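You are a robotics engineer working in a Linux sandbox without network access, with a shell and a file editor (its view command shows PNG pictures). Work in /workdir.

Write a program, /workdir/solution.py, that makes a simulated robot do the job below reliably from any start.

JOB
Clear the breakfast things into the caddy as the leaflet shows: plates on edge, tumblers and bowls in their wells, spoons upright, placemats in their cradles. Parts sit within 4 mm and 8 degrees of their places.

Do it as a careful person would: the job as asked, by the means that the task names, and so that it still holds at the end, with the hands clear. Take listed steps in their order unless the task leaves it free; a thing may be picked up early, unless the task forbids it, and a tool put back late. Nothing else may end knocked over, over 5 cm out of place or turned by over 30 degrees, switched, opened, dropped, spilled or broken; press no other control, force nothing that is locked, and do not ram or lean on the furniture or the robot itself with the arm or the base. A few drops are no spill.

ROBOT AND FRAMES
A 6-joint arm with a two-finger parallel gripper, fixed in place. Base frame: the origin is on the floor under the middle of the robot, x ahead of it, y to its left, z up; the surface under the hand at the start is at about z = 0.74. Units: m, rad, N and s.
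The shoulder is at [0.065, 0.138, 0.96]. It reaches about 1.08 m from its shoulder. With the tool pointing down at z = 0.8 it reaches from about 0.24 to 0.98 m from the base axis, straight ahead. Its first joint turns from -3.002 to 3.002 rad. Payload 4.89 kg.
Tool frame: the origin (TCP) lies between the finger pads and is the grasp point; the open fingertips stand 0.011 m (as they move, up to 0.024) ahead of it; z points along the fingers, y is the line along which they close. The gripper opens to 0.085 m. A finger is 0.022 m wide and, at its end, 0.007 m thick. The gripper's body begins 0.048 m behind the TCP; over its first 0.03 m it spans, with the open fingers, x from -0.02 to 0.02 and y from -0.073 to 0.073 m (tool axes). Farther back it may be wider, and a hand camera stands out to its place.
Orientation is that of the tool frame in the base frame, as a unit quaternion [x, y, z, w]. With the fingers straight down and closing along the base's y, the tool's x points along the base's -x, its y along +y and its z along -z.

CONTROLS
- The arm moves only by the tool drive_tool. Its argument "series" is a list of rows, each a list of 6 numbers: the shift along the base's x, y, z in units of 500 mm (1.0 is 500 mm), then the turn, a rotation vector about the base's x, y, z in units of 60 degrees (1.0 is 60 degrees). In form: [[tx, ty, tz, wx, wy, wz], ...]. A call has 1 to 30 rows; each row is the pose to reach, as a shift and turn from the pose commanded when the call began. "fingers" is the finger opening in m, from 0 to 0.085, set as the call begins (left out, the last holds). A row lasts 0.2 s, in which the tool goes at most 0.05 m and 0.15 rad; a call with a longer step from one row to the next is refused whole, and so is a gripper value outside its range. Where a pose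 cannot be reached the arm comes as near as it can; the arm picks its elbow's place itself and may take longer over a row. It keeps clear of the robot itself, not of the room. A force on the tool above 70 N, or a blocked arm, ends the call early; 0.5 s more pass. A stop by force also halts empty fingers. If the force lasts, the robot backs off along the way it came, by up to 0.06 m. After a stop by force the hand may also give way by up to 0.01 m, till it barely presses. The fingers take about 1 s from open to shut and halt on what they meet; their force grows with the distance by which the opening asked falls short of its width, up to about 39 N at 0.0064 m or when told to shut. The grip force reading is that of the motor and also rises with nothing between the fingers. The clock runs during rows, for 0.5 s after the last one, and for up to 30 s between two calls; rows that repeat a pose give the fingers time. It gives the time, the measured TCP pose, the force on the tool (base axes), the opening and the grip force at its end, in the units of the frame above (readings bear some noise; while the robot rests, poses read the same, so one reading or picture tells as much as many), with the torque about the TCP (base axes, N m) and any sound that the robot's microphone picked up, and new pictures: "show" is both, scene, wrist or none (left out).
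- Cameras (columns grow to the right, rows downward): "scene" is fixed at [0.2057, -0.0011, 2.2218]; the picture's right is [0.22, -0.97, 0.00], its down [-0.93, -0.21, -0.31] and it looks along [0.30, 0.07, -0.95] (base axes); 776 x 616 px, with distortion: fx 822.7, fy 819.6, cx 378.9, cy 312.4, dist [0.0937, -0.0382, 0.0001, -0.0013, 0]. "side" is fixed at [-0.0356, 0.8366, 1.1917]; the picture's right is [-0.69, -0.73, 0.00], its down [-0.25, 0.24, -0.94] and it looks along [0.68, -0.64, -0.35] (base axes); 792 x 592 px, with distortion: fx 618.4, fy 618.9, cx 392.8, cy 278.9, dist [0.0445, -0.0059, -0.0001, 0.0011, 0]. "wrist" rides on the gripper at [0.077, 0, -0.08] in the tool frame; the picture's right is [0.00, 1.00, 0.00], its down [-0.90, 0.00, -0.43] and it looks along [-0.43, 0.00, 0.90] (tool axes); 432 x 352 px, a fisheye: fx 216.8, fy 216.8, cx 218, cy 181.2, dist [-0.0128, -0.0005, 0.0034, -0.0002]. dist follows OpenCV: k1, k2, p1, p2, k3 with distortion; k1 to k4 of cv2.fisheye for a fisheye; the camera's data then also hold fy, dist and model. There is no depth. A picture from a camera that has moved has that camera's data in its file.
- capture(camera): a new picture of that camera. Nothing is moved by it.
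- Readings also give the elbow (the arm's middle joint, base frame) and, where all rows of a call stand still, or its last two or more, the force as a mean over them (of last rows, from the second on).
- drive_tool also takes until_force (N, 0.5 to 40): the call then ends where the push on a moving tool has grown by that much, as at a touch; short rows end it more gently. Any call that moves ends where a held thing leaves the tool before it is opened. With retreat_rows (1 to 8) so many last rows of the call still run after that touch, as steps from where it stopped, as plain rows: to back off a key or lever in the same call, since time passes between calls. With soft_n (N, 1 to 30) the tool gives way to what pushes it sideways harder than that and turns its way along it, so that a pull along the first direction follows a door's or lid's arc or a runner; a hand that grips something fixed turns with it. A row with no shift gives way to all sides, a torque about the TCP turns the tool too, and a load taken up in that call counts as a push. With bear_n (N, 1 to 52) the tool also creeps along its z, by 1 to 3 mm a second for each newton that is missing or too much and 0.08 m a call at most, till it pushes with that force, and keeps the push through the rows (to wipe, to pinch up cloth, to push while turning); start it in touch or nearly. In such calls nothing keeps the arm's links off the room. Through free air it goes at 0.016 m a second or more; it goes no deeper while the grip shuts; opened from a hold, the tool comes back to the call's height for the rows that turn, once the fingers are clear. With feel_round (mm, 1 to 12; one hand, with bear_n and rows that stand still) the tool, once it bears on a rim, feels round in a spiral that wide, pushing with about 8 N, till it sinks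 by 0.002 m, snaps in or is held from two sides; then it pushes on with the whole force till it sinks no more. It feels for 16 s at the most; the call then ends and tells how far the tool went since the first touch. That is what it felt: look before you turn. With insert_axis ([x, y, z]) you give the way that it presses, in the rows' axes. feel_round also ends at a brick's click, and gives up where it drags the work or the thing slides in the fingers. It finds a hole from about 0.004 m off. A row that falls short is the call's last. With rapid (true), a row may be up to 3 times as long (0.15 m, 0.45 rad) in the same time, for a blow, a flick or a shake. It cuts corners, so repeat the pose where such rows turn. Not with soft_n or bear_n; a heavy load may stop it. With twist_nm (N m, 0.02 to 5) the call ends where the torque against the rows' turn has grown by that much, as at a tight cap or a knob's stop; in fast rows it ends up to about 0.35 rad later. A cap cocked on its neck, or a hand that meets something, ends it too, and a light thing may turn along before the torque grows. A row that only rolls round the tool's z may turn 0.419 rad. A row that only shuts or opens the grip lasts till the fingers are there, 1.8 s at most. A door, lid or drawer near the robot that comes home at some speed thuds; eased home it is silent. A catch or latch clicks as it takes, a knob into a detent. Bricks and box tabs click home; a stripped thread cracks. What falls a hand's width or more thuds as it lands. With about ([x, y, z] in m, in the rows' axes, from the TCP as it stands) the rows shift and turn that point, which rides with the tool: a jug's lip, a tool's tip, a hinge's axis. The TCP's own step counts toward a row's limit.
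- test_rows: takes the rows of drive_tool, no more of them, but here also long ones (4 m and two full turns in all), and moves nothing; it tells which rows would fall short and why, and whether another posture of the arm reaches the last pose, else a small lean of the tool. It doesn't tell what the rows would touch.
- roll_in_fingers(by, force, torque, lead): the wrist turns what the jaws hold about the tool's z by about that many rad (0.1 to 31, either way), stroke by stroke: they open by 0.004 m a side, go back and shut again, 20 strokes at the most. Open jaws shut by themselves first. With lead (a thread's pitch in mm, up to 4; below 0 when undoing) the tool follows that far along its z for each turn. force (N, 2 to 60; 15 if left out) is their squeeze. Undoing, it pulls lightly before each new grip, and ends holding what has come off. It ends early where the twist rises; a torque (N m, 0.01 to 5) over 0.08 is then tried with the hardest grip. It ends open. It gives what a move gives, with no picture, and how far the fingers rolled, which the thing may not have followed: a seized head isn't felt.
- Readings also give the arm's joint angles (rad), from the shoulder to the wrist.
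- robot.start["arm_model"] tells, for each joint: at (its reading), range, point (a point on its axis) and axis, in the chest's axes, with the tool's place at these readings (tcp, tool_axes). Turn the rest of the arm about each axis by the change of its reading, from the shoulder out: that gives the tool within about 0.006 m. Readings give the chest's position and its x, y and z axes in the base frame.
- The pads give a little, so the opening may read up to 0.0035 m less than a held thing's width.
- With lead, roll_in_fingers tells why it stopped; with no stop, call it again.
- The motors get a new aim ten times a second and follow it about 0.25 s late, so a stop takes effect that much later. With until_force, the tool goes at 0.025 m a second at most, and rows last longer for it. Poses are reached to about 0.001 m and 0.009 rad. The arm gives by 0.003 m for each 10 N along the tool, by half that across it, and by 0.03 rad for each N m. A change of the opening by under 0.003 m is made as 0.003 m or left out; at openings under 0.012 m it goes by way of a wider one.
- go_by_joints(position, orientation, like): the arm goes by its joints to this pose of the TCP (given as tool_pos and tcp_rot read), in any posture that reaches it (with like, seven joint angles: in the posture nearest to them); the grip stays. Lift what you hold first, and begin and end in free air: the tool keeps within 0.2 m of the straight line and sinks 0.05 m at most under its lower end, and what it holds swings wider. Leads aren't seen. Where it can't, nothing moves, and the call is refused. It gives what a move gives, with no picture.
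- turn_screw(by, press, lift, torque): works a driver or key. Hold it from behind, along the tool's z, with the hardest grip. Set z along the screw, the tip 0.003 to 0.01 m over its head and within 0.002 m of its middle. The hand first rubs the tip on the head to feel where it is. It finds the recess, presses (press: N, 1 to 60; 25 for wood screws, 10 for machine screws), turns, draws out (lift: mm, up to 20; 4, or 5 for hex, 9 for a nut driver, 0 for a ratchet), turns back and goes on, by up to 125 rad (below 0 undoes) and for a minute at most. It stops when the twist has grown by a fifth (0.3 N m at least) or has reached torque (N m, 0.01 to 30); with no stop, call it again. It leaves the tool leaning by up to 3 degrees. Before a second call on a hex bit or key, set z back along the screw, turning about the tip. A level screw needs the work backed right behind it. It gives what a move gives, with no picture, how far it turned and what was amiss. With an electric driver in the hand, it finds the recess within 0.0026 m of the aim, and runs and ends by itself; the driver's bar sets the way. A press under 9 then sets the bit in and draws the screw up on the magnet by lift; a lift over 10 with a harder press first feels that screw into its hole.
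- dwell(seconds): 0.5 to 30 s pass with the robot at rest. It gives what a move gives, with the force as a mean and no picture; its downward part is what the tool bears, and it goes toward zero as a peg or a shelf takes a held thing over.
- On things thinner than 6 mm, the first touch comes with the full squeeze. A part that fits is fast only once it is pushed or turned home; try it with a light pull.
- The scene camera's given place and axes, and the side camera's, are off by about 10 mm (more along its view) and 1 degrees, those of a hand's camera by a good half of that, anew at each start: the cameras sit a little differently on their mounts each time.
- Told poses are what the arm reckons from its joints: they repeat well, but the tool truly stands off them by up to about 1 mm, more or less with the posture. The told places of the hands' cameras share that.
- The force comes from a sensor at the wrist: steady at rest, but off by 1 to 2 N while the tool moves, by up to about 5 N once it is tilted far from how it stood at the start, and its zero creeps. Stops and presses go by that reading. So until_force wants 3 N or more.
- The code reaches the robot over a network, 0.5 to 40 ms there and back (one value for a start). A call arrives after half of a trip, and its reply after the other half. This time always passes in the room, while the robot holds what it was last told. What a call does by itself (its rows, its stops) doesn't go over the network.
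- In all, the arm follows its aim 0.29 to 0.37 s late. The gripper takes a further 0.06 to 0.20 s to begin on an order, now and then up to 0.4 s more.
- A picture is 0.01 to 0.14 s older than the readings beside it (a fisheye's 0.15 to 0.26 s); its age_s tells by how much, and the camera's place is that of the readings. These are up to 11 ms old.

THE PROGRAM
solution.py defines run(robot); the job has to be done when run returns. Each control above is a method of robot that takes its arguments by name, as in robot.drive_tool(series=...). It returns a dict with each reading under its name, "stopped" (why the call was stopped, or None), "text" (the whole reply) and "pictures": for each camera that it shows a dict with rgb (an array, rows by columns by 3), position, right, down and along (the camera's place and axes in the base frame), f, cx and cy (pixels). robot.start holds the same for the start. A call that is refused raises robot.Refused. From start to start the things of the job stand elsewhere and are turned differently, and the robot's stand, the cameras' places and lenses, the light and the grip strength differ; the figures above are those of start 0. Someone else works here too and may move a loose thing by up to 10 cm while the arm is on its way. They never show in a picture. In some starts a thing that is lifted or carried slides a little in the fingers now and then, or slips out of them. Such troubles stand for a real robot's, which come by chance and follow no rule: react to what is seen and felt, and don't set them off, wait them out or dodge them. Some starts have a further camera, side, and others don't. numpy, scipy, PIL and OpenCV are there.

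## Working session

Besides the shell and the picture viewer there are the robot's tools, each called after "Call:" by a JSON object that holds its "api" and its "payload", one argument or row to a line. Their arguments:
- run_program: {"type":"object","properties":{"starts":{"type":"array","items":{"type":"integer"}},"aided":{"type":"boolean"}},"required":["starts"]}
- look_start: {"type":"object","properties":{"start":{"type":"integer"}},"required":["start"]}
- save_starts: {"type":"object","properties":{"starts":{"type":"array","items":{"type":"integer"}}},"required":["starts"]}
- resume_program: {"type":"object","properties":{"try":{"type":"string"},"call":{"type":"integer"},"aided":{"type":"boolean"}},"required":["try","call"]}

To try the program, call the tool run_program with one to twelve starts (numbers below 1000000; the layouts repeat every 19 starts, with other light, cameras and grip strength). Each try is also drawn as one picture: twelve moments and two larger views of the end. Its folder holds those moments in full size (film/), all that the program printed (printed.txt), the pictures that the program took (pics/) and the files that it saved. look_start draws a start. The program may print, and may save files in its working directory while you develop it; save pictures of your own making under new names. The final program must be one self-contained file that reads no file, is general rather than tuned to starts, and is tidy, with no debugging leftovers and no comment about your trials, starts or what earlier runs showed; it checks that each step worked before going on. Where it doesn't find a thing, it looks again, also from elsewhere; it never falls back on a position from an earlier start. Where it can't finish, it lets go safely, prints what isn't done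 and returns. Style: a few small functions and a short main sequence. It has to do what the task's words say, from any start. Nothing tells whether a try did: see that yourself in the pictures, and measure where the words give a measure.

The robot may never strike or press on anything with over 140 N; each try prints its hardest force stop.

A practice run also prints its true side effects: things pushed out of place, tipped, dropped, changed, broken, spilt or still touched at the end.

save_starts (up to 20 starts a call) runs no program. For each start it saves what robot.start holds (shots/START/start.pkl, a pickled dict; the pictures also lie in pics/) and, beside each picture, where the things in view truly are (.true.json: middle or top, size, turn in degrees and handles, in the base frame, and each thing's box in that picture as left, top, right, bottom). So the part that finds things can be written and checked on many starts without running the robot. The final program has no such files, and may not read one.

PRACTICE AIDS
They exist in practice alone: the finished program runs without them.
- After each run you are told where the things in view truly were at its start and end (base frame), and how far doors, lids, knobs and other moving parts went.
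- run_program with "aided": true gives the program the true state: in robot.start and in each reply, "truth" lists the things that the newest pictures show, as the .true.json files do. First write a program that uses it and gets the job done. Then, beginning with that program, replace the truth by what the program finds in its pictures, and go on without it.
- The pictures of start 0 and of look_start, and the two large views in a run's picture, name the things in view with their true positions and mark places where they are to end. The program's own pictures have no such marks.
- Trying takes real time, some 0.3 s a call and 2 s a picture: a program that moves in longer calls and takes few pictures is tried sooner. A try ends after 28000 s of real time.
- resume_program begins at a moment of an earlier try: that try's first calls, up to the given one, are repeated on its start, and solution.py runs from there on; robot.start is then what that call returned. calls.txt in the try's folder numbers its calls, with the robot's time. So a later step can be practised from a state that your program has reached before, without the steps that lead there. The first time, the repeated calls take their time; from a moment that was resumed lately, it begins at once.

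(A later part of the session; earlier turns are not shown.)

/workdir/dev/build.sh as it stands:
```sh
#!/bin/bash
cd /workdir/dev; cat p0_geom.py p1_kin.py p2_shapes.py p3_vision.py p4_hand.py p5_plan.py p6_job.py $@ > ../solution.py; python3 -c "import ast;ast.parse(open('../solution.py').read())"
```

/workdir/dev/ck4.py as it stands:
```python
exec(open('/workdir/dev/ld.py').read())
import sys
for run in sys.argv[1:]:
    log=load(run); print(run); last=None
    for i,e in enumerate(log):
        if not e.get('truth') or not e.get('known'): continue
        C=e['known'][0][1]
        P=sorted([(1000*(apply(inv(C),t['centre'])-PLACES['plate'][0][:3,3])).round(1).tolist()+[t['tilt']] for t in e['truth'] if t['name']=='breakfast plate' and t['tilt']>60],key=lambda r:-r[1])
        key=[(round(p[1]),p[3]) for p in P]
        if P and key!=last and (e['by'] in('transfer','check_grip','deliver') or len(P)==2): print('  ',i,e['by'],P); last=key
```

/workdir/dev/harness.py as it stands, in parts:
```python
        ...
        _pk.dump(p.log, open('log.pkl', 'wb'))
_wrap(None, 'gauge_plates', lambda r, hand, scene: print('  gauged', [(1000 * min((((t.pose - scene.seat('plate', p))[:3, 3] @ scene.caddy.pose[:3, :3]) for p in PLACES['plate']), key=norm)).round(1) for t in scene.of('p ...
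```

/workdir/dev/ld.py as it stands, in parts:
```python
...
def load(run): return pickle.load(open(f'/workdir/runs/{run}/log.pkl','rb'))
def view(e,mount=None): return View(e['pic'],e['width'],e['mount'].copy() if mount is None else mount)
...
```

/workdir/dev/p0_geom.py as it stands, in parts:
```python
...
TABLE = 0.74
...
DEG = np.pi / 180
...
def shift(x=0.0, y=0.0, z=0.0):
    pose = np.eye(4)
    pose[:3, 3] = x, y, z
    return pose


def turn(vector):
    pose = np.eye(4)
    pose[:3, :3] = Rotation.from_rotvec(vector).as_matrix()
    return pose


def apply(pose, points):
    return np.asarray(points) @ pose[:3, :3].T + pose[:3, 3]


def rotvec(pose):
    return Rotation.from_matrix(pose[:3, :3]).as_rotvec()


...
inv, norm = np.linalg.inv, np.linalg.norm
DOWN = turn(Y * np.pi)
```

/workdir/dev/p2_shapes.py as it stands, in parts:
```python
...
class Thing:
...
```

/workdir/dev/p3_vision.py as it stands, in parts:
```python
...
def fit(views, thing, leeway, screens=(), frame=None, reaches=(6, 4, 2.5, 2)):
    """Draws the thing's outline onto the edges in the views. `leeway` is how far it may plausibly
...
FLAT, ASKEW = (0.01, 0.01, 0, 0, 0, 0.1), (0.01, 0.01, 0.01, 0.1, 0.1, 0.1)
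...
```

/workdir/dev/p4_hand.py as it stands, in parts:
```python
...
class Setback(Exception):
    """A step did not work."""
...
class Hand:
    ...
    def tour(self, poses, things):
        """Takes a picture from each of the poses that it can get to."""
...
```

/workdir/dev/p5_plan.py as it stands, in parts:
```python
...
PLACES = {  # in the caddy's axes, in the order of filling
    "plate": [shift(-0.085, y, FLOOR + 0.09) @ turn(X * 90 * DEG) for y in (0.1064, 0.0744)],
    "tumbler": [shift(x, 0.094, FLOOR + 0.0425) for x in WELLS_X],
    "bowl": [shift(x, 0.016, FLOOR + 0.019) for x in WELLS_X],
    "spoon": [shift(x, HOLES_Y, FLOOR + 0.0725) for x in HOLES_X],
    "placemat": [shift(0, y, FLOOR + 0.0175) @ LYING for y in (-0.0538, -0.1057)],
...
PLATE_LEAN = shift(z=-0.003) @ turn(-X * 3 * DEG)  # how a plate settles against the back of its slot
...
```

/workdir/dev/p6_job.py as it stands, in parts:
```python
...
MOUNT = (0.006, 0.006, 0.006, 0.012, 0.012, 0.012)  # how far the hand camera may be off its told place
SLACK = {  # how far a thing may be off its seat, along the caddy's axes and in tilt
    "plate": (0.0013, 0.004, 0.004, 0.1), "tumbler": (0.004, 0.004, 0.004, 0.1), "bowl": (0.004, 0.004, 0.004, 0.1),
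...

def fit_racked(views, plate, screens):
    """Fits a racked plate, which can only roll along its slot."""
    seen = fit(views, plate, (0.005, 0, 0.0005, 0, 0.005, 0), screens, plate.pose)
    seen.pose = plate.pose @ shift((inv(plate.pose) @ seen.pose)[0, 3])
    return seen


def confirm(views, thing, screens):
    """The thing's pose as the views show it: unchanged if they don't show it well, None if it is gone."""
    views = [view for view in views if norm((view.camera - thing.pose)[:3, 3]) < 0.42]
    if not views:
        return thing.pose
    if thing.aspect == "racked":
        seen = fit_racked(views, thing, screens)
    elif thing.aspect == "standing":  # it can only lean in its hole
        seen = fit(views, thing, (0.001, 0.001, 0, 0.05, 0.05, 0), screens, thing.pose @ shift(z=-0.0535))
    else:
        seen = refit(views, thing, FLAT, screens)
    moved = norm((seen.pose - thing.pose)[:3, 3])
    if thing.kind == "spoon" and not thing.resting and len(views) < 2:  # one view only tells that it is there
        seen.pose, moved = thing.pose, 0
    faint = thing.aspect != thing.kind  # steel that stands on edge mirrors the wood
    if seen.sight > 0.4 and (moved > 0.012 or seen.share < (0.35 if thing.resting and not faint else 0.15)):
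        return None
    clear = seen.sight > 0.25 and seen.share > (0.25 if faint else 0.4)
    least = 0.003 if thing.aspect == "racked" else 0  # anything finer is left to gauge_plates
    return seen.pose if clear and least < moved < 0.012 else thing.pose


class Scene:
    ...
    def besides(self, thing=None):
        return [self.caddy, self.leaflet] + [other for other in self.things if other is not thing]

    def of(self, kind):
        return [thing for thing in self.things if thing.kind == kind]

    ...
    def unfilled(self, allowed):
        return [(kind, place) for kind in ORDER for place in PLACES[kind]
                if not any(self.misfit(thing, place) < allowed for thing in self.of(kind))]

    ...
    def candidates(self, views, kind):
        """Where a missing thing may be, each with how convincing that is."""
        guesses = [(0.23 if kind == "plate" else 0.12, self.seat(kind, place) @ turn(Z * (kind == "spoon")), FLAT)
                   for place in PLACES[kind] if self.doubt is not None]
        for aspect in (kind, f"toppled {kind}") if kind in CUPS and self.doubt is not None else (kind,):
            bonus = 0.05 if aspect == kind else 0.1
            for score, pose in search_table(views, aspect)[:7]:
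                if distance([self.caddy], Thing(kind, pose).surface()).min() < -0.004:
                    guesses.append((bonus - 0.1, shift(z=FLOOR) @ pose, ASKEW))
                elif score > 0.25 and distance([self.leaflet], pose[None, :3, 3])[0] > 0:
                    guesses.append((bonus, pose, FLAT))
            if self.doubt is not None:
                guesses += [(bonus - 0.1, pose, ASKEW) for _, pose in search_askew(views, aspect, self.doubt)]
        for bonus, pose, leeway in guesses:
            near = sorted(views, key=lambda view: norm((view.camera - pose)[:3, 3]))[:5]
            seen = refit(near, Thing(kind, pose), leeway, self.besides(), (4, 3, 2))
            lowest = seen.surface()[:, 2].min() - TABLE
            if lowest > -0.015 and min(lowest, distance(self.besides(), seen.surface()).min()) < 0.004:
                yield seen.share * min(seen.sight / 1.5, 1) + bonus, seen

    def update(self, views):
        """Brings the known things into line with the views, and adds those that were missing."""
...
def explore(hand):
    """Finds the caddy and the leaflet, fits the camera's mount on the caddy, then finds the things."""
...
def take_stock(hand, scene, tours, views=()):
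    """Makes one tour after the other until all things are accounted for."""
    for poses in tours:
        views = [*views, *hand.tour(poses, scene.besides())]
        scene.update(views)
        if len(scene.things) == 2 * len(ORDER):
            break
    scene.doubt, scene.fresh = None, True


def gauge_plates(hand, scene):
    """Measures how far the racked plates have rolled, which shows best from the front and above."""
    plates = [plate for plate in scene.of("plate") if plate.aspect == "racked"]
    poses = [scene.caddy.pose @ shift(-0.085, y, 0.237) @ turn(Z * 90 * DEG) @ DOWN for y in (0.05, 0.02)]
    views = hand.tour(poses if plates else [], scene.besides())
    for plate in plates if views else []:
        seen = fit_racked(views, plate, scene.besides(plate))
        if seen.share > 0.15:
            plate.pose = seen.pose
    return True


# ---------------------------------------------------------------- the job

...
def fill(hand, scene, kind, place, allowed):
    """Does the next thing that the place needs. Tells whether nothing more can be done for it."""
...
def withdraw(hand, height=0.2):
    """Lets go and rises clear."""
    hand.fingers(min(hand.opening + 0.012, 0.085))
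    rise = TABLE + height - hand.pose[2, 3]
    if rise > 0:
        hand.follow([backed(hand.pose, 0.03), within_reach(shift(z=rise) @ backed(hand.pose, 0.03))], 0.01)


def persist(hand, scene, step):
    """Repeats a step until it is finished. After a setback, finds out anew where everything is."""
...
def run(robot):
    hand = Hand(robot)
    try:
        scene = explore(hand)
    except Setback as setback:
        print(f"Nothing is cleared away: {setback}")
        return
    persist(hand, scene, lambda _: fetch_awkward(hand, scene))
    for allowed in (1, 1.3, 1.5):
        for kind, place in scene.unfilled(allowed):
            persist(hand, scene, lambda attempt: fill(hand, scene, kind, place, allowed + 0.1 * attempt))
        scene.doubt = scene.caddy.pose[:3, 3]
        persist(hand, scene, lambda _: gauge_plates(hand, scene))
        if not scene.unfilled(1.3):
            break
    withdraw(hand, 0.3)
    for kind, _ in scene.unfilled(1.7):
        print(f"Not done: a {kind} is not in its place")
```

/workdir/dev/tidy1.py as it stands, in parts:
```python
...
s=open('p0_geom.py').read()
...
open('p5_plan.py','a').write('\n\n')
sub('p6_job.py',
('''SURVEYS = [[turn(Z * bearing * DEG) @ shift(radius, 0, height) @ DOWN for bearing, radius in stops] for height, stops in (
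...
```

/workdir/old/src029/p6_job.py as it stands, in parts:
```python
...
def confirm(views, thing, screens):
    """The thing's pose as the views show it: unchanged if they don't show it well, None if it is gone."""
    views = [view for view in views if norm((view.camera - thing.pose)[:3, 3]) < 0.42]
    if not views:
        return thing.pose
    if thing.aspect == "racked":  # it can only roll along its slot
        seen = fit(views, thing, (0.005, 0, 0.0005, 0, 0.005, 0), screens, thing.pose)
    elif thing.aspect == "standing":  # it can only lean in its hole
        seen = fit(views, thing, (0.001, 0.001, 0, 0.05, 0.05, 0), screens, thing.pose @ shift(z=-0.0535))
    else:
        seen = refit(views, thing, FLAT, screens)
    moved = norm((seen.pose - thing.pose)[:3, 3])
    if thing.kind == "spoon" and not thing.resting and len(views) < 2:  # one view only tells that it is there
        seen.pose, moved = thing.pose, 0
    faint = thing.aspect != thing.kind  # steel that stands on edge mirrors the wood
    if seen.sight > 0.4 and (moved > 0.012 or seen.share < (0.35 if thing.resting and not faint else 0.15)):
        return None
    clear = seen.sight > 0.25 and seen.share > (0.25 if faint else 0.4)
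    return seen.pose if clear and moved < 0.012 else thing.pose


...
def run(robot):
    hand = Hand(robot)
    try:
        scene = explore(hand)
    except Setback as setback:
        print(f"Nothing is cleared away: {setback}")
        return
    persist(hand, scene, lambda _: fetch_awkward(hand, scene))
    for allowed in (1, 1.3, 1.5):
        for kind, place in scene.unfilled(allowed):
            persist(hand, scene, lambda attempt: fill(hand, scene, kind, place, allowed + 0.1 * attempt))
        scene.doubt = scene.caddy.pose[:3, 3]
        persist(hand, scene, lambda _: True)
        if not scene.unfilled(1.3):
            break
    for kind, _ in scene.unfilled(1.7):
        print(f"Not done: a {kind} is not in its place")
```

```bash
cd /workdir; python3 dev/ck4.py 038_start244 038_start246 038_start228 038_start229 | cut -c1-150; grep -v "\[pic" runs/038_start244/trace.txt | cut -c1-170 | head -90
```

```text
038_start244
   12 check_grip [[0.3, -2.2, 91.2, 89]]
   13 deliver [[0.3, -1.2, 0.2, 92]]
   14 transfer [[4.1, 3.0, -0.8, 89]]
   33 check_grip [[4.4, 4.4, -0.8, 87], [0.8, -10.7, 91.2, 84]]
   34 deliver [[4.3, 5.4, -1.8, 87], [-1.0, -14.8, 62.2, 80]]
   48 check_grip [[4.0, 3.4, 4.2, 87]]
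   49 deliver [[0.0, 1.3, -0.8, 91]]
   50 transfer [[1.0, 3.3, -0.8, 87]]
   64 check_grip [[0.6, 2.9, -0.8, 87], [0.0, -34.1, 90.2, 89]]
   65 deliver [[0.6, 2.9, -0.8, 87], [1.0, -33.1, 0.2, 92]]
   66 transfer [[0.6, 2.9, -0.8, 87], [1.8, -29.1, -0.8, 87]]
038_start246
   12 check_grip [[0.4, -1.4, 89.2, 89]]
   13 deliver [[0.4, -1.4, 0.2, 91]]
   14 transfer [[-2.8, 1.4, -0.8, 87]]
   18 check_grip [[-0.8, 2.5, 4.2, 87]]
   19 deliver [[1.3, -0.4, -0.8, 91]]
   20 transfer [[0.2, 2.6, -0.8, 87]]
   27 check_grip [[0.2, 2.6, -0.8, 87], [1.2, -34.4, 90.2, 89]]
   28 deliver [[0.2, 2.6, -0.8, 87], [0.1, -33.5, 0.2, 92]]
   29 transfer [[0.2, 2.6, -0.8, 87], [0.9, -29.4, -0.8, 87]]
038_start228
   12 check_grip [[0.9, -0.5, 91.2, 90]]
   13 deliver [[-0.1, -0.6, 0.2, 92]]
   14 transfer [[-0.4, 2.4, -0.8, 87]]
   21 check_grip [[-0.4, 2.4, -0.8, 87], [0.7, -32.6, 91.2, 89]]
   22 deliver [[-0.4, 2.4, -0.8, 87], [-0.3, -32.7, 0.2, 91]]
   23 transfer [[-0.4, 2.4, -0.8, 87], [-2.6, -29.9, -0.8, 87]]
   27 check_grip [[-0.4, 2.4, -0.8, 87], [-2.7, -28.9, 4.2, 87]]
   28 deliver [[-0.4, 2.4, -0.8, 87], [0.6, -31.7, -0.8, 91]]
   29 transfer [[-0.4, 2.4, -0.8, 87], [0.4, -29.7, -0.8, 87]]
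038_start229
   12 check_grip [[0.5, -1.1, 91.2, 90]]
   13 deliver [[-0.5, -0.0, 0.2, 92]]
   14 transfer [[-1.5, 3.0, -0.8, 87]]
   18 check_grip [[-0.5, 4.0, 4.2, 87]]
   19 deliver [[0.5, 0.9, 0.2, 91]]
   20 transfer [[-3.5, 4.0, -0.8, 87]]
   25 deliver [[-0.5, 1.0, -0.8, 91]]
   26 transfer [[0.5, 2.9, -0.8, 89]]
   33 check_grip [[0.5, 2.9, -0.8, 89], [0.2, -32.1, 91.2, 90]]
   34 deliver [[0.5, 2.9, -0.8, 89], [1.2, -33.1, 0.2, 92]]
   35 transfer [[0.5, 2.9, -0.8, 89], [1.2, -29.1, -0.8, 90]]
   39 check_grip [[0.5, 2.9, -0.8, 89], [2.2, -30.1, 6.2, 88]]
   40 deliver [[0.5, 2.9, -0.8, 89], [0.2, -32.1, 0.2, 92]]
   41 transfer [[0.5, 2.9, -0.8, 89], [0.2, -29.1, -0.8, 89]]
  fit find_caddy caddy n6 share 0.78 sight 3.15 moved [-2.9 -0.1  0. ] 1.0deg err [-2.1  0.1  0. ]
  fit explore caddy n6 share 0.85 sight 3.16 moved [-1.9  0.8  0. ] 0.1deg err [-0.2 -0.7  0. ]
  fit explore caddy n10 share 0.85 sight 6.32 moved [-0.2 -0.   0. ] 0.1deg err [-0.  -0.7  0. ]
  fit explore caddy n10 share 0.84 sight 6.32 moved [ 0. -0.  0.] 0.0deg err [-0.  -0.7  0. ]
  fit explore leaflet n10 share 0.79 sight 5.64 moved [-1.   4.6  0. ] 0.9deg err [  1.   -0.6 133. ]
  fit update caddy n4 share 0.85 sight 3.17 moved [0.  0.1 0. ] 0.0deg err [-0.1 -0.8  0. ]
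  cand plate 0.88(0.83 s2.2 [ 0.513 -0.179  0.75 ] t0) 0.81(0.76 s3.2 [0.519 0.423 0.75 ] t0) 0.22(0.20 s1.2 [0.418 0.813 0.75 ] t0)
  cand tumbler 0.88(0.83 s4.0 [0.816 0.23  0.782] t0) 0.82(0.77 s2.8 [ 0.668 -0.234  0.783] t0) 0.34(0.29 s1.5 [0.676 0.38  0.782] t0) 0.29(0.24 s2.0 [ 0.453 -0.163  0.78
  cand bowl 0.99(0.94 s3.0 [0.68  0.37  0.759] t0) 0.90(0.85 s4.0 [ 0.68  -0.144  0.759] t0) 0.24(0.19 s2.0 [ 0.495 -0.221  0.759] t0) 0.23(0.18 s2.0 [ 0.464 -0.195  0.75
  cand spoon 0.82(0.77 s4.0 [ 0.784 -0.179  0.746] t89) 0.82(0.77 s3.3 [0.854 0.383 0.746] t89) 0.65(0.60 s3.9 [ 0.777 -0.119  0.746] t89) 0.60(0.55 s3.8 [0.861 0.322 0.7
  cand placemat 0.77(0.72 s2.9 [ 0.604 -0.336  0.758] t89) 0.66(0.61 s2.6 [0.594 0.594 0.757] t89) 0.66(0.61 s2.6 [0.594 0.594 0.757] t89) 0.66(0.61 s2.6 [0.594 0.594 0.7
  gauged []
== plate from [0.519 0.423 0.75 ] to [0.714 0.204 0.842] opening 0.016  t=40 cpu=15
  fit grasp plate n1 share 0.99 sight 0.78 moved [0.1 1.2 0. ] 1.8deg err [ 0.5 -1.1  0. ]
  fit check_grip plate n1 share 0.97 sight 0.60 moved [-0.4  1.2 -2.6] 1.4deg err [ 1.8 -0.5  0.7]
  fit check_grip plate n1 share 0.65 sight 0.61 moved [-1.8 -0.4  0.2] 2.0deg err [-0.8 -0.8  0.8]
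  fit fit_racked plate n1 share 0.15 sight 0.59 moved [-0.1 -0.5  0. ] 0.0deg err [-0.1 -3.7 -0.8]
Looking again: the plate may not be where it was put
  fit update caddy n3 share 0.79 sight 2.20 moved [-0.3  0.2  0. ] 0.1deg err [ 0.3 -0.9  0. ]
  fit update bowl n3 share 0.96 sight 3.00 moved [-0.5  1.1 -0. ] 2.7deg err [ 0.9 -0.7  0. ]
  fit update bowl n1 share 0.50 sight 0.12 moved [0.1 1.7 0. ] 0.0deg err [ 0.9 -3.5  0. ]
  fit update tumbler n4 share 0.72 sight 4.00 moved [ 0.2  0.4 -0. ] 3.5deg err [ 1.4 -0.6 -0.5]
  fit update spoon n2 share 0.77 sight 2.00 moved [-0.9  1.2  0. ] 0.7deg err [ 2.3 -1.1 -0. ]
  cand plate 0.71(0.99 s1.0 [ 0.514 -0.177  0.75 ] t0) 0.50(0.27 s3.8 [0.715 0.201 0.842] t86) 0.32(0.30 s1.3 [0.326 0.501 0.75 ] t0) 0.31(0.08 s3.8 [0.684 0.206 0.842] t
  fit update caddy n3 share 0.79 sight 2.19 moved [ 0. -0.  0.] 0.0deg err [ 0.3 -0.9  0. ]
  fit update bowl n3 share 0.96 sight 3.00 moved [ 0.   0.1 -0. ] 3.6deg err [ 0.9 -0.7  0. ]
  fit update bowl n1 share 0.50 sight 0.12 moved [0.1 1.7 0. ] 0.0deg err [ 0.9 -3.5  0. ]
  fit update tumbler n4 share 0.72 sight 4.00 moved [-0. -0. -0.] 3.1deg err [ 1.4 -0.6 -0.5]
  fit update tumbler n1 share 0.86 sight 1.00 moved [-0.7 -0.6  0. ] 0.0deg err [ 1.7 -0.3 -0.5]
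  fit update spoon n2 share 0.77 sight 2.00 moved [-0. -0.  0.] 0.0deg err [ 2.3 -1.1 -0. ]
  cand plate 0.87(0.82 s2.6 [ 0.513 -0.18   0.75 ] t0) 0.50(0.27 s4.7 [0.716 0.201 0.842] t86) 0.32(0.09 s4.7 [0.684 0.207 0.842] t86) 0.21(0.20 s1.2 [0.418 0.814 0.75 ] 
  fit update caddy n3 share 0.79 sight 2.19 moved [ 0. -0.  0.] 0.0deg err [ 0.3 -0.9  0. ]
  fit update bowl n4 share 0.92 sight 4.00 moved [ 0.3 -0.1 -0. ] 2.5deg err [ 0.6 -0.6  0. ]
  fit update bowl n3 share 0.89 sight 1.92 moved [-0.   0.3 -0. ] 0.1deg err [ 1.  -2.1  0. ]
  fit update plate n1 share 0.63 sight 1.00 moved [ 0.1 -0.3  0. ] 1.9deg err [ 1.1 -1.7  0. ]
  fit update tumbler n5 share 0.77 sight 5.00 moved [ 0.2 -0.1 -0. ] 1.8deg err [ 1.2 -0.5 -0.5]
  fit update spoon n1 share 0.90 sight 1.00 moved [ 0.4 -0.4  0. ] 0.2deg err [ 0.2 -1.   0. ]
  fit update tumbler n3 share 0.79 sight 2.79 moved [ 0.2  0.7 -0. ] 3.6deg err [ 1.5 -1.  -0.5]
  fit update spoon n3 share 0.79 sight 3.00 moved [ 0.8 -0.1 -0. ] 0.5deg err [ 1.5 -1.  -0. ]
  fit update placemat n2 share 0.75 sight 1.68 moved [-1.4  0.2  0. ] 0.1deg err [ 1.4 -0.9 -0.5]
  fit update placemat n1 share 0.80 sight 1.00 moved [ 4.7 -1.2 -0. ] 0.2deg err [-0.7  0.7 -0.5]
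  cand plate 0.82(0.77 s2.6 [ 0.513 -0.18   0.75 ] t0) 0.50(0.27 s4.5 [0.716 0.201 0.842] t86) 0.31(0.08 s4.0 [0.684 0.206 0.842] t86) 0.31(0.36 s2.6 [0.704 0.2   0.842] 
  gauged []
== plate from [ 0.513 -0.179  0.75 ] to [0.714 0.204 0.842] opening 0.016  t=175 cpu=36
  fit grasp plate n1 share 1.00 sight 0.78 moved [ 0.3 -1.   0. ] 0.8deg err [ 0.7 -0.7  0. ]
  fit check_grip plate n1 share 1.00 sight 0.60 moved [ 0.  -0.  -1.8] 1.2deg err [-0.  -0.6 -0.1]
  fit check_grip plate n1 share 0.11 sight 0.61 moved [-1.2 -0.1 -0. ] 1.2deg err [-6.2  0.5  1.5]
    [call 91] stopped in row 24: the force on the tool changed by as much as was ask F=[-2.1, -0.5, 0.2] w=0.0053
Looking again: the plate did not go in
  fit update caddy n1 share 0.85 sight 0.44 moved [1.5 0.3 0. ] 0.4deg err [-0.2 -1.2  0. ]
  fit update bowl n3 share 0.95 sight 2.79 moved [ 0.2 -1.1 -0. ] 2.7deg err [ 0.8 -1.   0. ]
  fit update spoon n1 share 0.00 sight 0.00 moved [0. 0. 0.] 0.0deg err [ 0.2 -1.   0. ]
  fit update tumbler n3 share 0.93 sight 3.00 moved [ 0.2 -0.4  0. ] 1.3deg err [ 1.3 -0.6 -0.5]
  fit update placemat n2 share 0.77 sight 2.00 moved [ 0.7  0.2 -0. ] 0.0deg err [ 0.7 -1.  -0.5]
  cand plate 0.82(0.77 s4.0 [ 0.513 -0.18   0.75 ] t0) 0.72(0.77 s4.0 [ 0.513 -0.18   0.749] t0) 0.31(0.21 s0.5 [0.716 0.195 0.842] t86) 0.25(0.06 s0.4 [0.688 0.205 0.842
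  fit update caddy n1 share 0.85 sight 0.43 moved [0. 0. 0.] 0.0deg err [-0.2 -1.2  0. ]
  fit update bowl n3 share 0.95 sight 2.77 moved [ 0.  0. -0.] 2.8deg err [ 0.8 -1.   0. ]
  fit update spoon n1 share 0.00 sight 0.00 moved [0. 0. 0.] 0.0deg err [ 0.2 -1.   0. ]
  fit update tumbler n4 share 0.91 sight 4.00 moved [-0.1  0.   0. ] 1.9deg err [ 1.4 -0.6 -0.5]
  fit update placemat n2 share 0.76 sight 2.00 moved [-0.  0. -0.] 0.0deg err [ 0.7 -1.1 -0.5]
  fit update plate n4 share 0.77 sight 4.00 moved [-0. -0. -0.] 7.0deg err [ 0.9 -1.   0. ]
  cand plate 0.84(0.79 s5.0 [ 0.513 -0.18   0.75 ] t0) 0.74(0.79 s5.0 [ 0.513 -0.18   0.749] t0) 0.61(0.38 s1.9 [0.718 0.2   0.842] t86) 0.35(0.12 s1.8 [0.686 0.202 0.842
  fit fit_racked plate n2 share 0.52 sight 1.67 moved [ 0.1  0.9 -0. ] 0.0deg err [ 1.  -0.6 -0.8]
  gauged [array([ 3.4, -0.6, -0. ])]
== plate from [0.718 0.201 0.842] to [0.716 0.204 0.842] opening 0.016  t=300 cpu=51
  fit fit_racked plate n1 share 0.45 sight 0.64 moved [-0.1 -0.2  0. ] 0.0deg err [ 1.2 -0.4 -0.8]
  fit fit_racked plate n1 share 0.32 sight 0.60 moved [-0.3  0.1  0. ] 0.1deg err [ 0.6 -1.1 -0.8]
  misfit 0.00 [0. 0. 0.]
  fit fit_racked plate n2 share 0.51 sight 1.71 moved [-0.3 -0.1  0. ] 0.0deg err [ 0.6 -0.9 -0.8]
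  gauged [array([ 0.1, -0. ,  0. ])]
  fit fit_racked plate n2 share 0.48 sight 1.70 moved [ 0.5 -0.2 -0. ] 0.0deg err [-0.3 -0.7 -0.8]
  gauged [array([ 0.3, -0. ,  0. ])]
== plate from [ 0.513 -0.18   0.75 ] to [0.684 0.205 0.842] opening 0.016  t=336 cpu=52
  fit grasp plate n1 share 1.00 sight 0.76 moved [-0.4  0.6  0. ] 1.3deg err [ 1.3 -1.6  0. ]
  fit check tumbler n1 share 0.32 sight 0.92 moved [ 0.8 -0.1  0. ] 0.0deg err [ 0.6 -0.5 -0.5]
Looking again: the tumbler has been moved
  fit update caddy n1 share 0.85 sight 0.44 moved [ 0.2 -0.2  0. ] 0.1deg err [ 0.6 -0.9  0. ]
  fit update bowl n3 share 0.95 sight 2.77 moved [-0.1  0.1 -0. ] 0.9deg err [ 0.9 -1.1  0. ]
  fit update spoon n1 share 0.00 sight 0.00 moved [0. 0. 0.] 0.0deg err [ 0.2 -1.   0. ]
  fit update tumbler n3 share 0.94 sight 3.00 moved [-0.  0.  0.] 1.8deg err [ 1.4 -0.6 -0.5]
  fit update placemat n2 share 0.77 sight 2.00 moved [-0.7  0.1 -0. ] 0.0deg err [ 1.4 -1.2 -0.5]
  fit update plate n4 share 0.77 sight 4.00 moved [ 0.4 -0.6 -0. ] 7.4deg err [ 0.9 -1.   0. ]
  fit fit_racked plate n1 share 0.00 sight 0.00 moved [-0.  0.  0.] 0.0deg err [-0.1 -0.3 -0.8]
  fit fit_racked plate n2 share 0.52 sight 1.71 moved [-0.3  0.7  0. ] 0.0deg err [ 0.2 -1.  -0.8]
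  gauged [array([-0.4,  0. , -0. ])]
== plate from [ 0.513 -0.18   0.75 ] to [0.684 0.205 0.842] opening 0.016  t=377 cpu=53
  fit grasp plate n1 share 1.00 sight 0.78 moved [ 0.2 -0.7  0. ] 1.3deg err [ 0.7 -0.3  0. ]
  fit check_grip plate n1 share 1.00 sight 0.61 moved [-0.   0.2 -3.3] 1.5deg err [ 0.2 -0.7  0.4]
  fit check_grip plate n1 share 0.71 sight 0.61 moved [-1.2  1.   0.2] 2.0deg err [-0.8 -0.8  0.1]
    [call 186] stopped in row 9: the force on the tool changed by as much as was aske F=[1.1, -0.5, 2.0] w=0.0036
```

```bash
cd /workdir/dev; cat > rk3.py <<'EOF'
exec(open('/workdir/dev/ld.py').read())
import itertools,sys
from multiprocessing import Pool
def job(run):
    log=load(run); res=[]
    groups=[list(g) for k,g in itertools.groupby(range(len(log)),key=lambda i:log[i]['by']=='tour' and bool(log[i]['known'])) if k]
    for g in groups:
        K=[Thing(k,p) for k,p in log[g[-1]]['known']]; C=K[0]
        isg=lambda i:abs(log[i]['tool_pos'][2]-TABLE-.237)<.003 and norm(apply(inv(C.pose),log[i]['tool_pos'])[:2]-(-.085,.035))<.022
        G=[i for i in g if isg(i)][-2:]; A=[i for i in g if not isg(i)][:4]
        T=[t for i in g for t in log[i]['truth'] or [] if t['name']=='breakfast plate']
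        for n,place in enumerate(PLACES['plate']):
            seat=C.pose@place@PLATE_LEAN
            occ=[t['tilt'] for t in T if norm(np.array(t['centre'])-seat[:3,3])<.012]
            scr=[k for k in K if not(k.kind=='plate' and norm((k.pose-seat)[:3,3])<.015)]
            for name,idx in(('around',A),('gauge',G)):
                if len(idx)<2: continue
                V=[view(log[i]) for i in idx]
                a=fit(V,Thing('plate',seat),FLAT,scr,reaches=(4,3,2))
                b=fit(V,Thing('plate',seat),(.005,0,.001,.02,.005,0),scr,seat)
                c=fit_racked(V,Thing('plate',seat),scr)
                res.append((run,idx[0],n,name,occ[-1] if occ else 0,*[s.share*min(s.sight/1.5,1) for s in(a,b,c)],a.sight))
    return res
runs=[r.split('/')[-2] for r in sorted(glob.glob('/workdir/runs/0[23]*/log.pkl')) if 'start' in r and r.split('/')[-2][:3] in('020','028','031','033','034','035','038')]
with Pool(6) as p: R=[r for x in p.map(job,runs) for r in x]
pickle.dump(R,open('rk3.pkl','wb'))
for name in('around','gauge'):
    for occ in(0,1):
        S=np.array([r[5:8] for r in R if r[3]==name and bool(r[4])==occ and r[8]>1.0])
        print(name,'full' if occ else 'empty',len(S)); print(np.percentile(S,[0,2,10,50,90,98,100],axis=0).T)
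print('upright:',[(r[0],r[1],r[3],r[4],np.round(r[5:8],2).tolist()) for r in R if r[4]>88][:30])
EOF
nproc; time OMP_NUM_THREADS=1 python3 rk3.py
```

```text
2
around empty 9
[[0.05 0.05 0.07 0.1  0.13 0.14 0.14]
 [0.05 0.05 0.07 0.12 0.15 0.15 0.15]
 [0.05 0.05 0.06 0.1  0.14 0.14 0.14]]
around full 55
[[0.19 0.22 0.34 0.48 0.52 0.54 0.64]
 [0.21 0.22 0.36 0.49 0.52 0.55 0.63]
 [0.14 0.22 0.31 0.49 0.53 0.54 0.64]]
gauge empty 21
[[0.02 0.02 0.03 0.04 0.07 0.08 0.09]
 [0.03 0.03 0.03 0.04 0.09 0.1  0.1 ]
 [0.02 0.02 0.02 0.04 0.06 0.08 0.1 ]]
gauge full 71
[[0.42 0.45 0.48 0.58 0.75 0.8  0.82]
 [0.44 0.46 0.5  0.59 0.76 0.8  0.82]
 [0.17 0.22 0.42 0.57 0.76 0.8  0.81]]
upright: [('028_start107', 34, 'around', 89, [0.3, 0.36, 0.26]), ('028_start107', 72, 'around', 89, [0.41, 0.39, 0.38]), ('028_start113', 60, 'around', 89, [0.48, 0.51, 0.42]), ('033_start209', 21, 'gauge', 89, [0.64, 0.65, 0.56]), ('033_start209', 27, 'gauge', 89, [0.55, 0.58, 0.43]), ('033_start209', 47, 'around', 89, [0.22, 0.22, 0.22]), ('033_start209', 53, 'around', 89, [0.36, 0.35, 0.35]), ('033_start209', 75, 'around', 89, [0.44, 0.5, 0.42]), ('033_start209', 91, 'gauge', 89, [0.57, 0.58, 0.42]), ('033_start220', 27, 'gauge', 90, [0.49, 0.51, 0.27]), ('033_start220', 30, 'around', 90, [0.09, 0.05, 0.05]), ('033_start220', 34, 'gauge', 90, [0.49, 0.52, 0.27]), ('033_start220', 40, 'gauge', 90, [0.44, 0.45, 0.17]), ('033_start220', 40, 'gauge', 90, [0.5, 0.61, 0.43]), ('033_start220', 65, 'around', 90, [0.06, 0.05, 0.04]), ('033_start220', 65, 'around', 90, [0.04, 0.03, 0.03]), ('033_start220', 93, 'around', 90, [0.27, 0.35, 0.22]), ('033_start220', 97, 'gauge', 90, [0.42, 0.44, 0.19]), ('033_start220', 93, 'around', 90, [0.38, 0.46, 0.37]), ('033_start220', 97, 'gauge', 90, [0.51, 0.63, 0.45]), ('035_start209',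 0, 'around', 89, [0.36, 0.36, 0.35]), ('035_start209', 32, 'around', 89, [0.46, 0.48, 0.44]), ('035_start209', 36, 'gauge', 89, [0.56, 0.6, 0.44]), ('038_start229', 29, 'gauge', 89, [0.47, 0.49, 0.38]), ('038_start229', 36, 'gauge', 89, [0.46, 0.53, 0.34]), ('038_start229', 36, 'gauge', 90, [0.47, 0.56, 0.43]), ('038_start229', 42, 'gauge', 89, [0.48, 0.52, 0.35]), ('038_start229', 42, 'gauge', 89, [0.5, 0.53, 0.43]), ('038_start244', 15, 'around', 89, [0.27, 0.36, 0.29])]
real	0m16.777s
user	0m31.508s
sys	0m0.777s
```

```bash
cd /workdir/dev; cat > rk4.py <<'EOF'
exec(open('/workdir/dev/ld.py').read())
import itertools,sys
from multiprocessing import Pool
def fr(views,seat,screens,lee,rolls):
    starts=[seat@shift(r) for r in rolls]
    s=max((fit(views,Thing('plate',p),lee,screens,p) for p in starts),key=lambda s:s.share)
    d=inv(seat)@s.pose
    return s.share,1000*d[0,3],rotvec(d)[0]/DEG
VAR=[((.005,0,.0005,0,.005,0),(0,)),((.005,0,.001,.02,.005,0),(0,)),((.005,0,.001,.02,.005,0),(0,-.006,.006,-.012,.012)),((.005,0,.0005,.005,.005,0),(0,-.006,.006,-.012,.012))]
def job(run):
    log=load(run); res=[]
    for i in range(len(log)-1):
        if not log[i]['known'] or log[i]['by']!='tour': continue
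        K=[Thing(k,p) for k,p in log[i]['known']]; C=K[0]
        isg=lambda i,y:abs(log[i]['tool_pos'][2]-TABLE-.237)<.003 and norm(apply(inv(C.pose),log[i]['tool_pos'])[:2]-(-.085,y))<.004
        if not(isg(i,.05) and isg(i+1,.02)): continue
        T=[t for j in(i,i+1) for t in log[j]['truth'] or [] if t['name']=='breakfast plate']
        c=[t for j in(i,i+1) for t in log[j]['truth'] or [] if t['name']=='clearing caddy'][0]
        for n,place in enumerate(PLACES['plate']):
            seat=C.pose@place@PLATE_LEAN
            occ=[t for t in T if norm(np.array(t['centre'])-seat[:3,3])<.012]
            scr=[k for k in K if not(k.kind=='plate' and norm((k.pose-seat)[:3,3])<.015)]
            V=[view(log[j]) for j in(i,i+1)]
            tx=1000*((np.array(occ[0]['centre'])-c['centre'])@C.pose[:3,0]+.085) if occ else 0
            res.append((run,i,n,occ[0]['tilt'] if occ else 0,tx,[fr(V,seat,scr,*v) for v in VAR]+[fr(V,seat@shift(.009),scr,*VAR[2])]))
    return res
runs=[r.split('/')[-2] for r in sorted(glob.glob('/workdir/runs/03*/log.pkl'))]
with Pool(2) as p: R=[r for x in p.map(job,runs) for r in x]
F=[r for r in R if r[3]]; E=[r for r in R if not r[3]]
for v in range(5):
    A=np.array([r[5][v] for r in F]); tx=np.array([r[4] for r in F]); ti=np.array([r[3] for r in F]); e=A[:,1]-tx+(9 if v==4 else 0)
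    print(v,len(F),'share min %.2f'%A[:,0].min(),'empty max %.2f'%max(r[5][v][0] for r in E),'x err mean %.2f sd %.2f max %.1f'%(e.mean(),e.std(),abs(e).max()),'lean@87 %.1f+-%.1f  @>88 %.1f+-%.1f'%(A[ti==87,2].mean(),A[ti==87,2].std(),A[ti>88,2].mean(),A[ti>88,2].std()))
A0=np.array([r[5][0] for r in F]);A2=np.array([r[5][2] for r in F]); print('0 vs 2',np.percentile(abs(A0[:,1]-A2[:,1]),[50,90,100]))
EOF
time OMP_NUM_THREADS=1 python3 rk4.py
```

```text
0 86 share min 0.19 empty max 0.10 x err mean -0.22 sd 0.46 max 1.2 lean@87 -0.0+-0.0  @>88 0.0+-0.0
1 86 share min 0.46 empty max 0.10 x err mean -0.22 sd 0.47 max 1.2 lean@87 -0.1+-0.4  @>88 2.4+-0.4
2 86 share min 0.46 empty max 0.11 x err mean -0.22 sd 0.50 max 1.2 lean@87 -0.1+-0.4  @>88 2.3+-0.4
3 86 share min 0.27 empty max 0.11 x err mean -0.24 sd 0.46 max 1.2 lean@87 -0.0+-0.1  @>88 0.8+-0.2
4 86 share min 0.46 empty max 0.11 x err mean -0.19 sd 0.48 max 1.2 lean@87 -0.1+-0.4  @>88 2.3+-0.4
0 vs 2 [0.06 0.24 1.28]
real	0m44.552s
user	1m21.835s
sys	0m0.238s
```

```bash
cd /workdir/dev; cat ed.py; python3 - <<'EOF'
s=open('p6_job.py').read()
def sub(a,b):
    global s
    assert s.count(a)==1,(s.count(a),a); s=s.replace(a,b)
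sub('''def fit_racked(views, plate, screens):
    """Fits a racked plate, which can only roll along its slot."""
    seen = fit(views, plate, (0.005, 0, 0.0005, 0, 0.005, 0), screens, plate.pose)
    seen.pose = plate.pose @ shift((inv(plate.pose) @ seen.pose)[0, 3])
    return seen


''','')
sub('''    if not views:
        return thing.pose
    if thing.aspect == "racked":
        seen = fit_racked(views, thing, screens)
    elif thing.aspect == "standing":''','''    if not views or thing.aspect == "racked":  # that is left to check_rack
        return thing.pose
    if thing.aspect == "standing":''')
sub('''    least = 0.003 if thing.aspect == "racked" else 0  # anything finer is left to gauge_plates
    return seen.pose if clear and least < moved < 0.012 else thing.pose''','''    return seen.pose if clear and moved < 0.012 else thing.pose''')
sub('''    faint = thing.aspect != thing.kind  # steel that stands on edge mirrors the wood''','''    faint = thing.aspect != thing.kind  # it shows only a part of its outline''')
sub('''        guesses = [(0.23 if kind == "plate" else 0.12, self.seat(kind, place) @ turn(Z * (kind == "spoon")), FLAT)
                   for place in PLACES[kind] if self.doubt is not None]''','''        guesses = [(0.12, self.seat(kind, place) @ turn(Z * (kind == "spoon")), FLAT)
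                   for place in PLACES[kind] if self.doubt is not None]''')
sub('''        scene.update(views)
        if len(scene.things)''','''        scene.update(views)
        check_rack(hand, scene)
        if len(scene.things)''')
a=s.index('def gauge_plates'); b=s.index('# ---------------------------------------------------------------- the job')
s=s[:a]+'''def check_rack(hand, scene):
    """Sees which slots hold a plate, and how it has rolled and leans. Steel on edge mirrors the
    wood, so that it shows well only from close by, in front and above."""
    lying = [plate for plate in scene.of("plate") if plate.resting]
    poses = [scene.caddy.pose @ shift(-0.085, y, 0.237) @ turn(Z * 90 * DEG) @ DOWN for y in (0.05, 0.02)]
    views = hand.tour(poses if len(lying) < 2 else [], scene.besides())
    for place in PLACES["plate"][::-1] if views else []:
        seat = scene.seat("plate", place)
        known = next((plate for plate in scene.of("plate") if norm((plate.pose - seat)[:3, 3]) < 0.02), None)
        starts = [Thing("plate", seat @ shift(roll)) for roll in (0, -0.006, 0.006, -0.012, 0.012)]
        seen = max((fit(views, start, IN_SLOT, scene.besides(known), start.pose) for start in starts),
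                   key=lambda seen: seen.share)
        if seen.share > 0.25 and (known or len(scene.of("plate")) < 2):
            scene.things = scene.besides(known)[2:] + [seen]
        elif known and known.aspect == "racked":
            scene.things.remove(known)
            raise Setback("a plate is not in its slot")


'''+s[b:]
sub('''SLACK = {''','''IN_SLOT = (0.005, 0, 0.001, 0.02, 0.005, 0)  # how a racked plate may roll and lean
SLACK = {''')
sub('''        gauge_plates(hand, scene)
''','''        check_rack(hand, scene)
''')
sub('''        persist(hand, scene, lambda _: gauge_plates(hand, scene))''','''        persist(hand, scene, lambda _: True)''')
open('p6_job.py','w').write(s)
h=open('harness.py').read().replace("'gauge_plates'","'check_rack'"); open('harness.py','w').write(h)
EOF
grep -n "gauge\|fit_racked" p[0-6]_*.py; sed -n '/^def persist/,$p' p6_job.py
```

```text
def sub(f,*pairs):
    s=open(f).read()
    for a,b in pairs:
        assert a in s,(f,a)
        s=s.replace(a,b)
    open(f,'w').write(s)
def cut(f,start,end,new):
    s=open(f).read(); a=s.index(start); b=s.index(end,a) if end else len(s)
    open(f,'w').write(s[:a]+new+s[b:])
def anywhere(*pairs):
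    import glob
    for a,b in pairs:
        hits=[f for f in sorted(glob.glob('/workdir/dev/p[0-6]_*.py')) if a in open(f).read()]
        assert len(hits)==1,(hits,a)
        sub(hits[0],(a,b))
def persist(hand, scene, step):
    """Repeats a step until it is finished. After a setback, finds out anew where everything is."""
    setbacks = []
    for attempt in range(10):
        try:
            if scene.doubt is not None:
                take_stock(hand, scene, [around(scene.doubt), *SURVEYS])
            if step(attempt):
                return
        except Setback as setback:
            print(f"Looking again: {setback}")
            scene.doubt = scene.busy.pose[:3, 3]
            withdraw(hand)
            setbacks.append(str(setback))
            if setbacks.count(str(setback)) > 3:
                return


def run(robot):
    hand = Hand(robot)
    try:
        scene = explore(hand)
    except Setback as setback:
        print(f"Nothing is cleared away: {setback}")
        return
    persist(hand, scene, lambda _: fetch_awkward(hand, scene))
    for allowed in (1, 1.3, 1.5):
        for kind, place in scene.unfilled(allowed):
            persist(hand, scene, lambda attempt: fill(hand, scene, kind, place, allowed + 0.1 * attempt))
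        scene.doubt = scene.caddy.pose[:3, 3]
        persist(hand, scene, lambda _: True)
        if not scene.unfilled(1.3):
            break
    withdraw(hand, 0.3)
    for kind, _ in scene.unfilled(1.7):
        print(f"Not done: a {kind} is not in its place")
```

```bash
cd /workdir/dev; python3 - <<'EOF'
from ed import *
sub('p6_job.py',('''        scene.doubt = scene.caddy.pose[:3, 3]
        persist(hand, scene, lambda _: True)''','''        scene.doubt = scene.caddy.pose[:3, 3]  # so that the whole caddy is looked over once more
        persist(hand, scene, lambda _: True)'''))
EOF
cat drop.py; cat > up2.py <<'EOF'

_DROP, _TIMES, _ABOVE = ("plate",), 1, 0.0
def run(robot):
    hand = Hand(robot)
    scene = explore(hand)
    for kind, place in scene.unfilled(1)[:2]:
        persist(hand, scene, lambda attempt: fill(hand, scene, kind, place, 1 + 0.1 * attempt))
        # forget the racked plates, to see that they are found again
        scene.things = [t for t in scene.things if t.aspect != "racked"]
        scene.doubt = scene.caddy.pose[:3, 3]
        persist(hand, scene, lambda _: True)
        print("Not an error: plates", len(scene.of("plate")), [t.aspect for t in scene.of("plate")])
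    withdraw(hand, 0.3)
EOF
./build.sh up2.py harness.py
```

```text
_DROP=('tumbler','bowl'); _TIMES=1; _ABOVE=0.02
```

Call:
{"api": "run_program", "payload": {
  "starts": [244,229,248],
  "aided": true
}}

```text
start 244: the program ran to its end; ended at 279 s after 129 calls; force stops 0; side effects: none; picture: runs/039_start244/film.png
truly, at the start (base frame, m): clearing caddy middle [0.605, 0.122, 0.784], turned -92.0 degrees; breakfast plate middle [0.52, 0.423, 0.75], turned -97.0 degrees; steel curry bowl middle [0.68, 0.37, 0.759], turned -14.0 degrees; steel tumbler middle [0.818, 0.23, 0.782], turned 78.0 degrees; breakfast spoon middle [0.855, 0.383, 0.746], turned 97.0 degrees; rolled placemat middle [0.598, 0.593, 0.757], turned -11.0 degrees; breakfast plate middle [0.514, -0.181, 0.75], turned 83.0 degrees; steel curry bowl middle [0.681, -0.146, 0.759], turned -94.0 degrees; steel tumbler middle [0.669, -0.235, 0.782], turned -89.0 degrees; breakfast spoon middle [0.785, -0.18, 0.746], turned -83.0 degrees; rolled placemat middle [0.604, -0.337, 0.757], turned -6.0 degrees
truly, at the end (base frame, m): clearing caddy middle [0.605, 0.122, 0.784], turned -92.0 degrees; breakfast plate middle [0.718, 0.205, 0.841], turned -93.0 degrees; steel curry bowl middle [0.757, 0.404, 0.759], turned -15.0 degrees; steel tumbler middle [0.818, 0.23, 0.782], turned 78.0 degrees; breakfast spoon middle [0.855, 0.383, 0.746], turned 97.0 degrees; rolled placemat middle [0.598, 0.593, 0.757], turned -11.0 degrees; breakfast plate middle [0.686, 0.204, 0.841], turned 82.0 degrees; steel curry bowl middle [0.681, -0.146, 0.759], turned -94.0 degrees; steel tumbler middle [0.669, -0.235, 0.782], turned -89.0 degrees; breakfast spoon middle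 [0.785, -0.18, 0.746], turned -83.0 degrees; rolled placemat middle [0.604, -0.337, 0.757], turned -6.0 degrees
{"Not an error: plates 2 ['plate', 'racked']": 1, 'Looking again: test drop': 1, "Not an error: plates 2 ['racked', 'racked']": 1}

start 229: the program ran to its end; ended at 282 s after 132 calls; force stops 0; side effects: none; picture: runs/039_start229/film.png
truly, at the start (base frame, m): clearing caddy middle [0.641, 0.028, 0.784], turned -90.0 degrees; breakfast plate middle [0.561, 0.326, 0.75], turned -89.0 degrees; steel curry bowl middle [0.725, 0.28, 0.759], turned -84.0 degrees; steel tumbler middle [0.572, 0.569, 0.782], turned -26.0 degrees; breakfast spoon middle [0.945, 0.208, 0.746], turned 71.0 degrees; rolled placemat middle [0.615, 0.47, 0.757], turned 0.0 degrees; breakfast plate middle [0.575, -0.285, 0.75], turned -20.0 degrees; steel curry bowl middle [0.735, -0.235, 0.759], turned -90.0 degrees; steel tumbler middle [0.749, -0.356, 0.782], turned -95.0 degrees; breakfast spoon middle [0.815, -0.296, 0.746], turned -94.0 degrees; rolled placemat middle [0.739, -0.453, 0.757], turned -7.0 degrees
truly, at the end (base frame, m): clearing caddy middle [0.641, 0.028, 0.784], turned -90.0 degrees; breakfast plate middle [0.749, 0.114, 0.841], turned -92.0 degrees; steel curry bowl middle [0.726, 0.279, 0.759], turned -85.0 degrees; steel tumbler middle [0.572, 0.569, 0.782], turned -26.0 degrees; breakfast spoon middle [0.945, 0.208, 0.746], turned 71.0 degrees; rolled placemat middle [0.615, 0.47, 0.757], turned 0.0 degrees; breakfast plate middle [0.717, 0.112, 0.841], turned 90.0 degrees; steel curry bowl middle [0.735, -0.235, 0.759], turned -90.0 degrees; steel tumbler middle [0.749, -0.356, 0.782], turned -95.0 degrees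; breakfast spoon middle [0.815, -0.296, 0.746], turned -94.0 degrees; rolled placemat middle [0.739, -0.453, 0.757], turned -7.0 degrees
{'Looking again: test drop': 1, "Not an error: plates 2 ['plate', 'racked']": 1, "Not an error: plates 2 ['racked', 'racked']": 1}

start 248: the program ran to its end; ended at 287 s after 132 calls; force stops 0; side effects: none; picture: runs/039_start248/film.png
truly, at the start (base frame, m): clearing caddy middle [0.641, 0.028, 0.784], turned -90.0 degrees; breakfast plate middle [0.561, 0.326, 0.75], turned -89.0 degrees; steel curry bowl middle [0.725, 0.28, 0.759], turned -84.0 degrees; steel tumbler middle [0.572, 0.569, 0.782], turned -26.0 degrees; breakfast spoon middle [0.945, 0.208, 0.746], turned 71.0 degrees; rolled placemat middle [0.615, 0.47, 0.757], turned 0.0 degrees; breakfast plate middle [0.575, -0.285, 0.75], turned -20.0 degrees; steel curry bowl middle [0.735, -0.235, 0.759], turned -90.0 degrees; steel tumbler middle [0.749, -0.356, 0.782], turned -95.0 degrees; breakfast spoon middle [0.815, -0.296, 0.746], turned -94.0 degrees; rolled placemat middle [0.739, -0.453, 0.757], turned -7.0 degrees
truly, at the end (base frame, m): clearing caddy middle [0.641, 0.028, 0.784], turned -90.0 degrees; breakfast plate middle [0.749, 0.112, 0.841], turned -180.0 degrees; steel curry bowl middle [0.725, 0.28, 0.759], turned -84.0 degrees; steel tumbler middle [0.572, 0.569, 0.782], turned -26.0 degrees; breakfast spoon middle [0.945, 0.208, 0.746], turned 71.0 degrees; rolled placemat middle [0.615, 0.47, 0.757], turned 0.0 degrees; breakfast plate middle [0.717, 0.112, 0.841], turned 90.0 degrees; steel curry bowl middle [0.735, -0.235, 0.759], turned -90.0 degrees; steel tumbler middle [0.749, -0.356,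 0.782], turned -95.0 degrees; breakfast spoon middle [0.815, -0.296, 0.746], turned -94.0 degrees; rolled placemat middle [0.739, -0.453, 0.757], turned -7.0 degrees
{'Looking again: test drop': 1, "Not an error: plates 2 ['plate', 'racked']": 1, "Not an error: plates 2 ['racked', 'racked']": 1}
```

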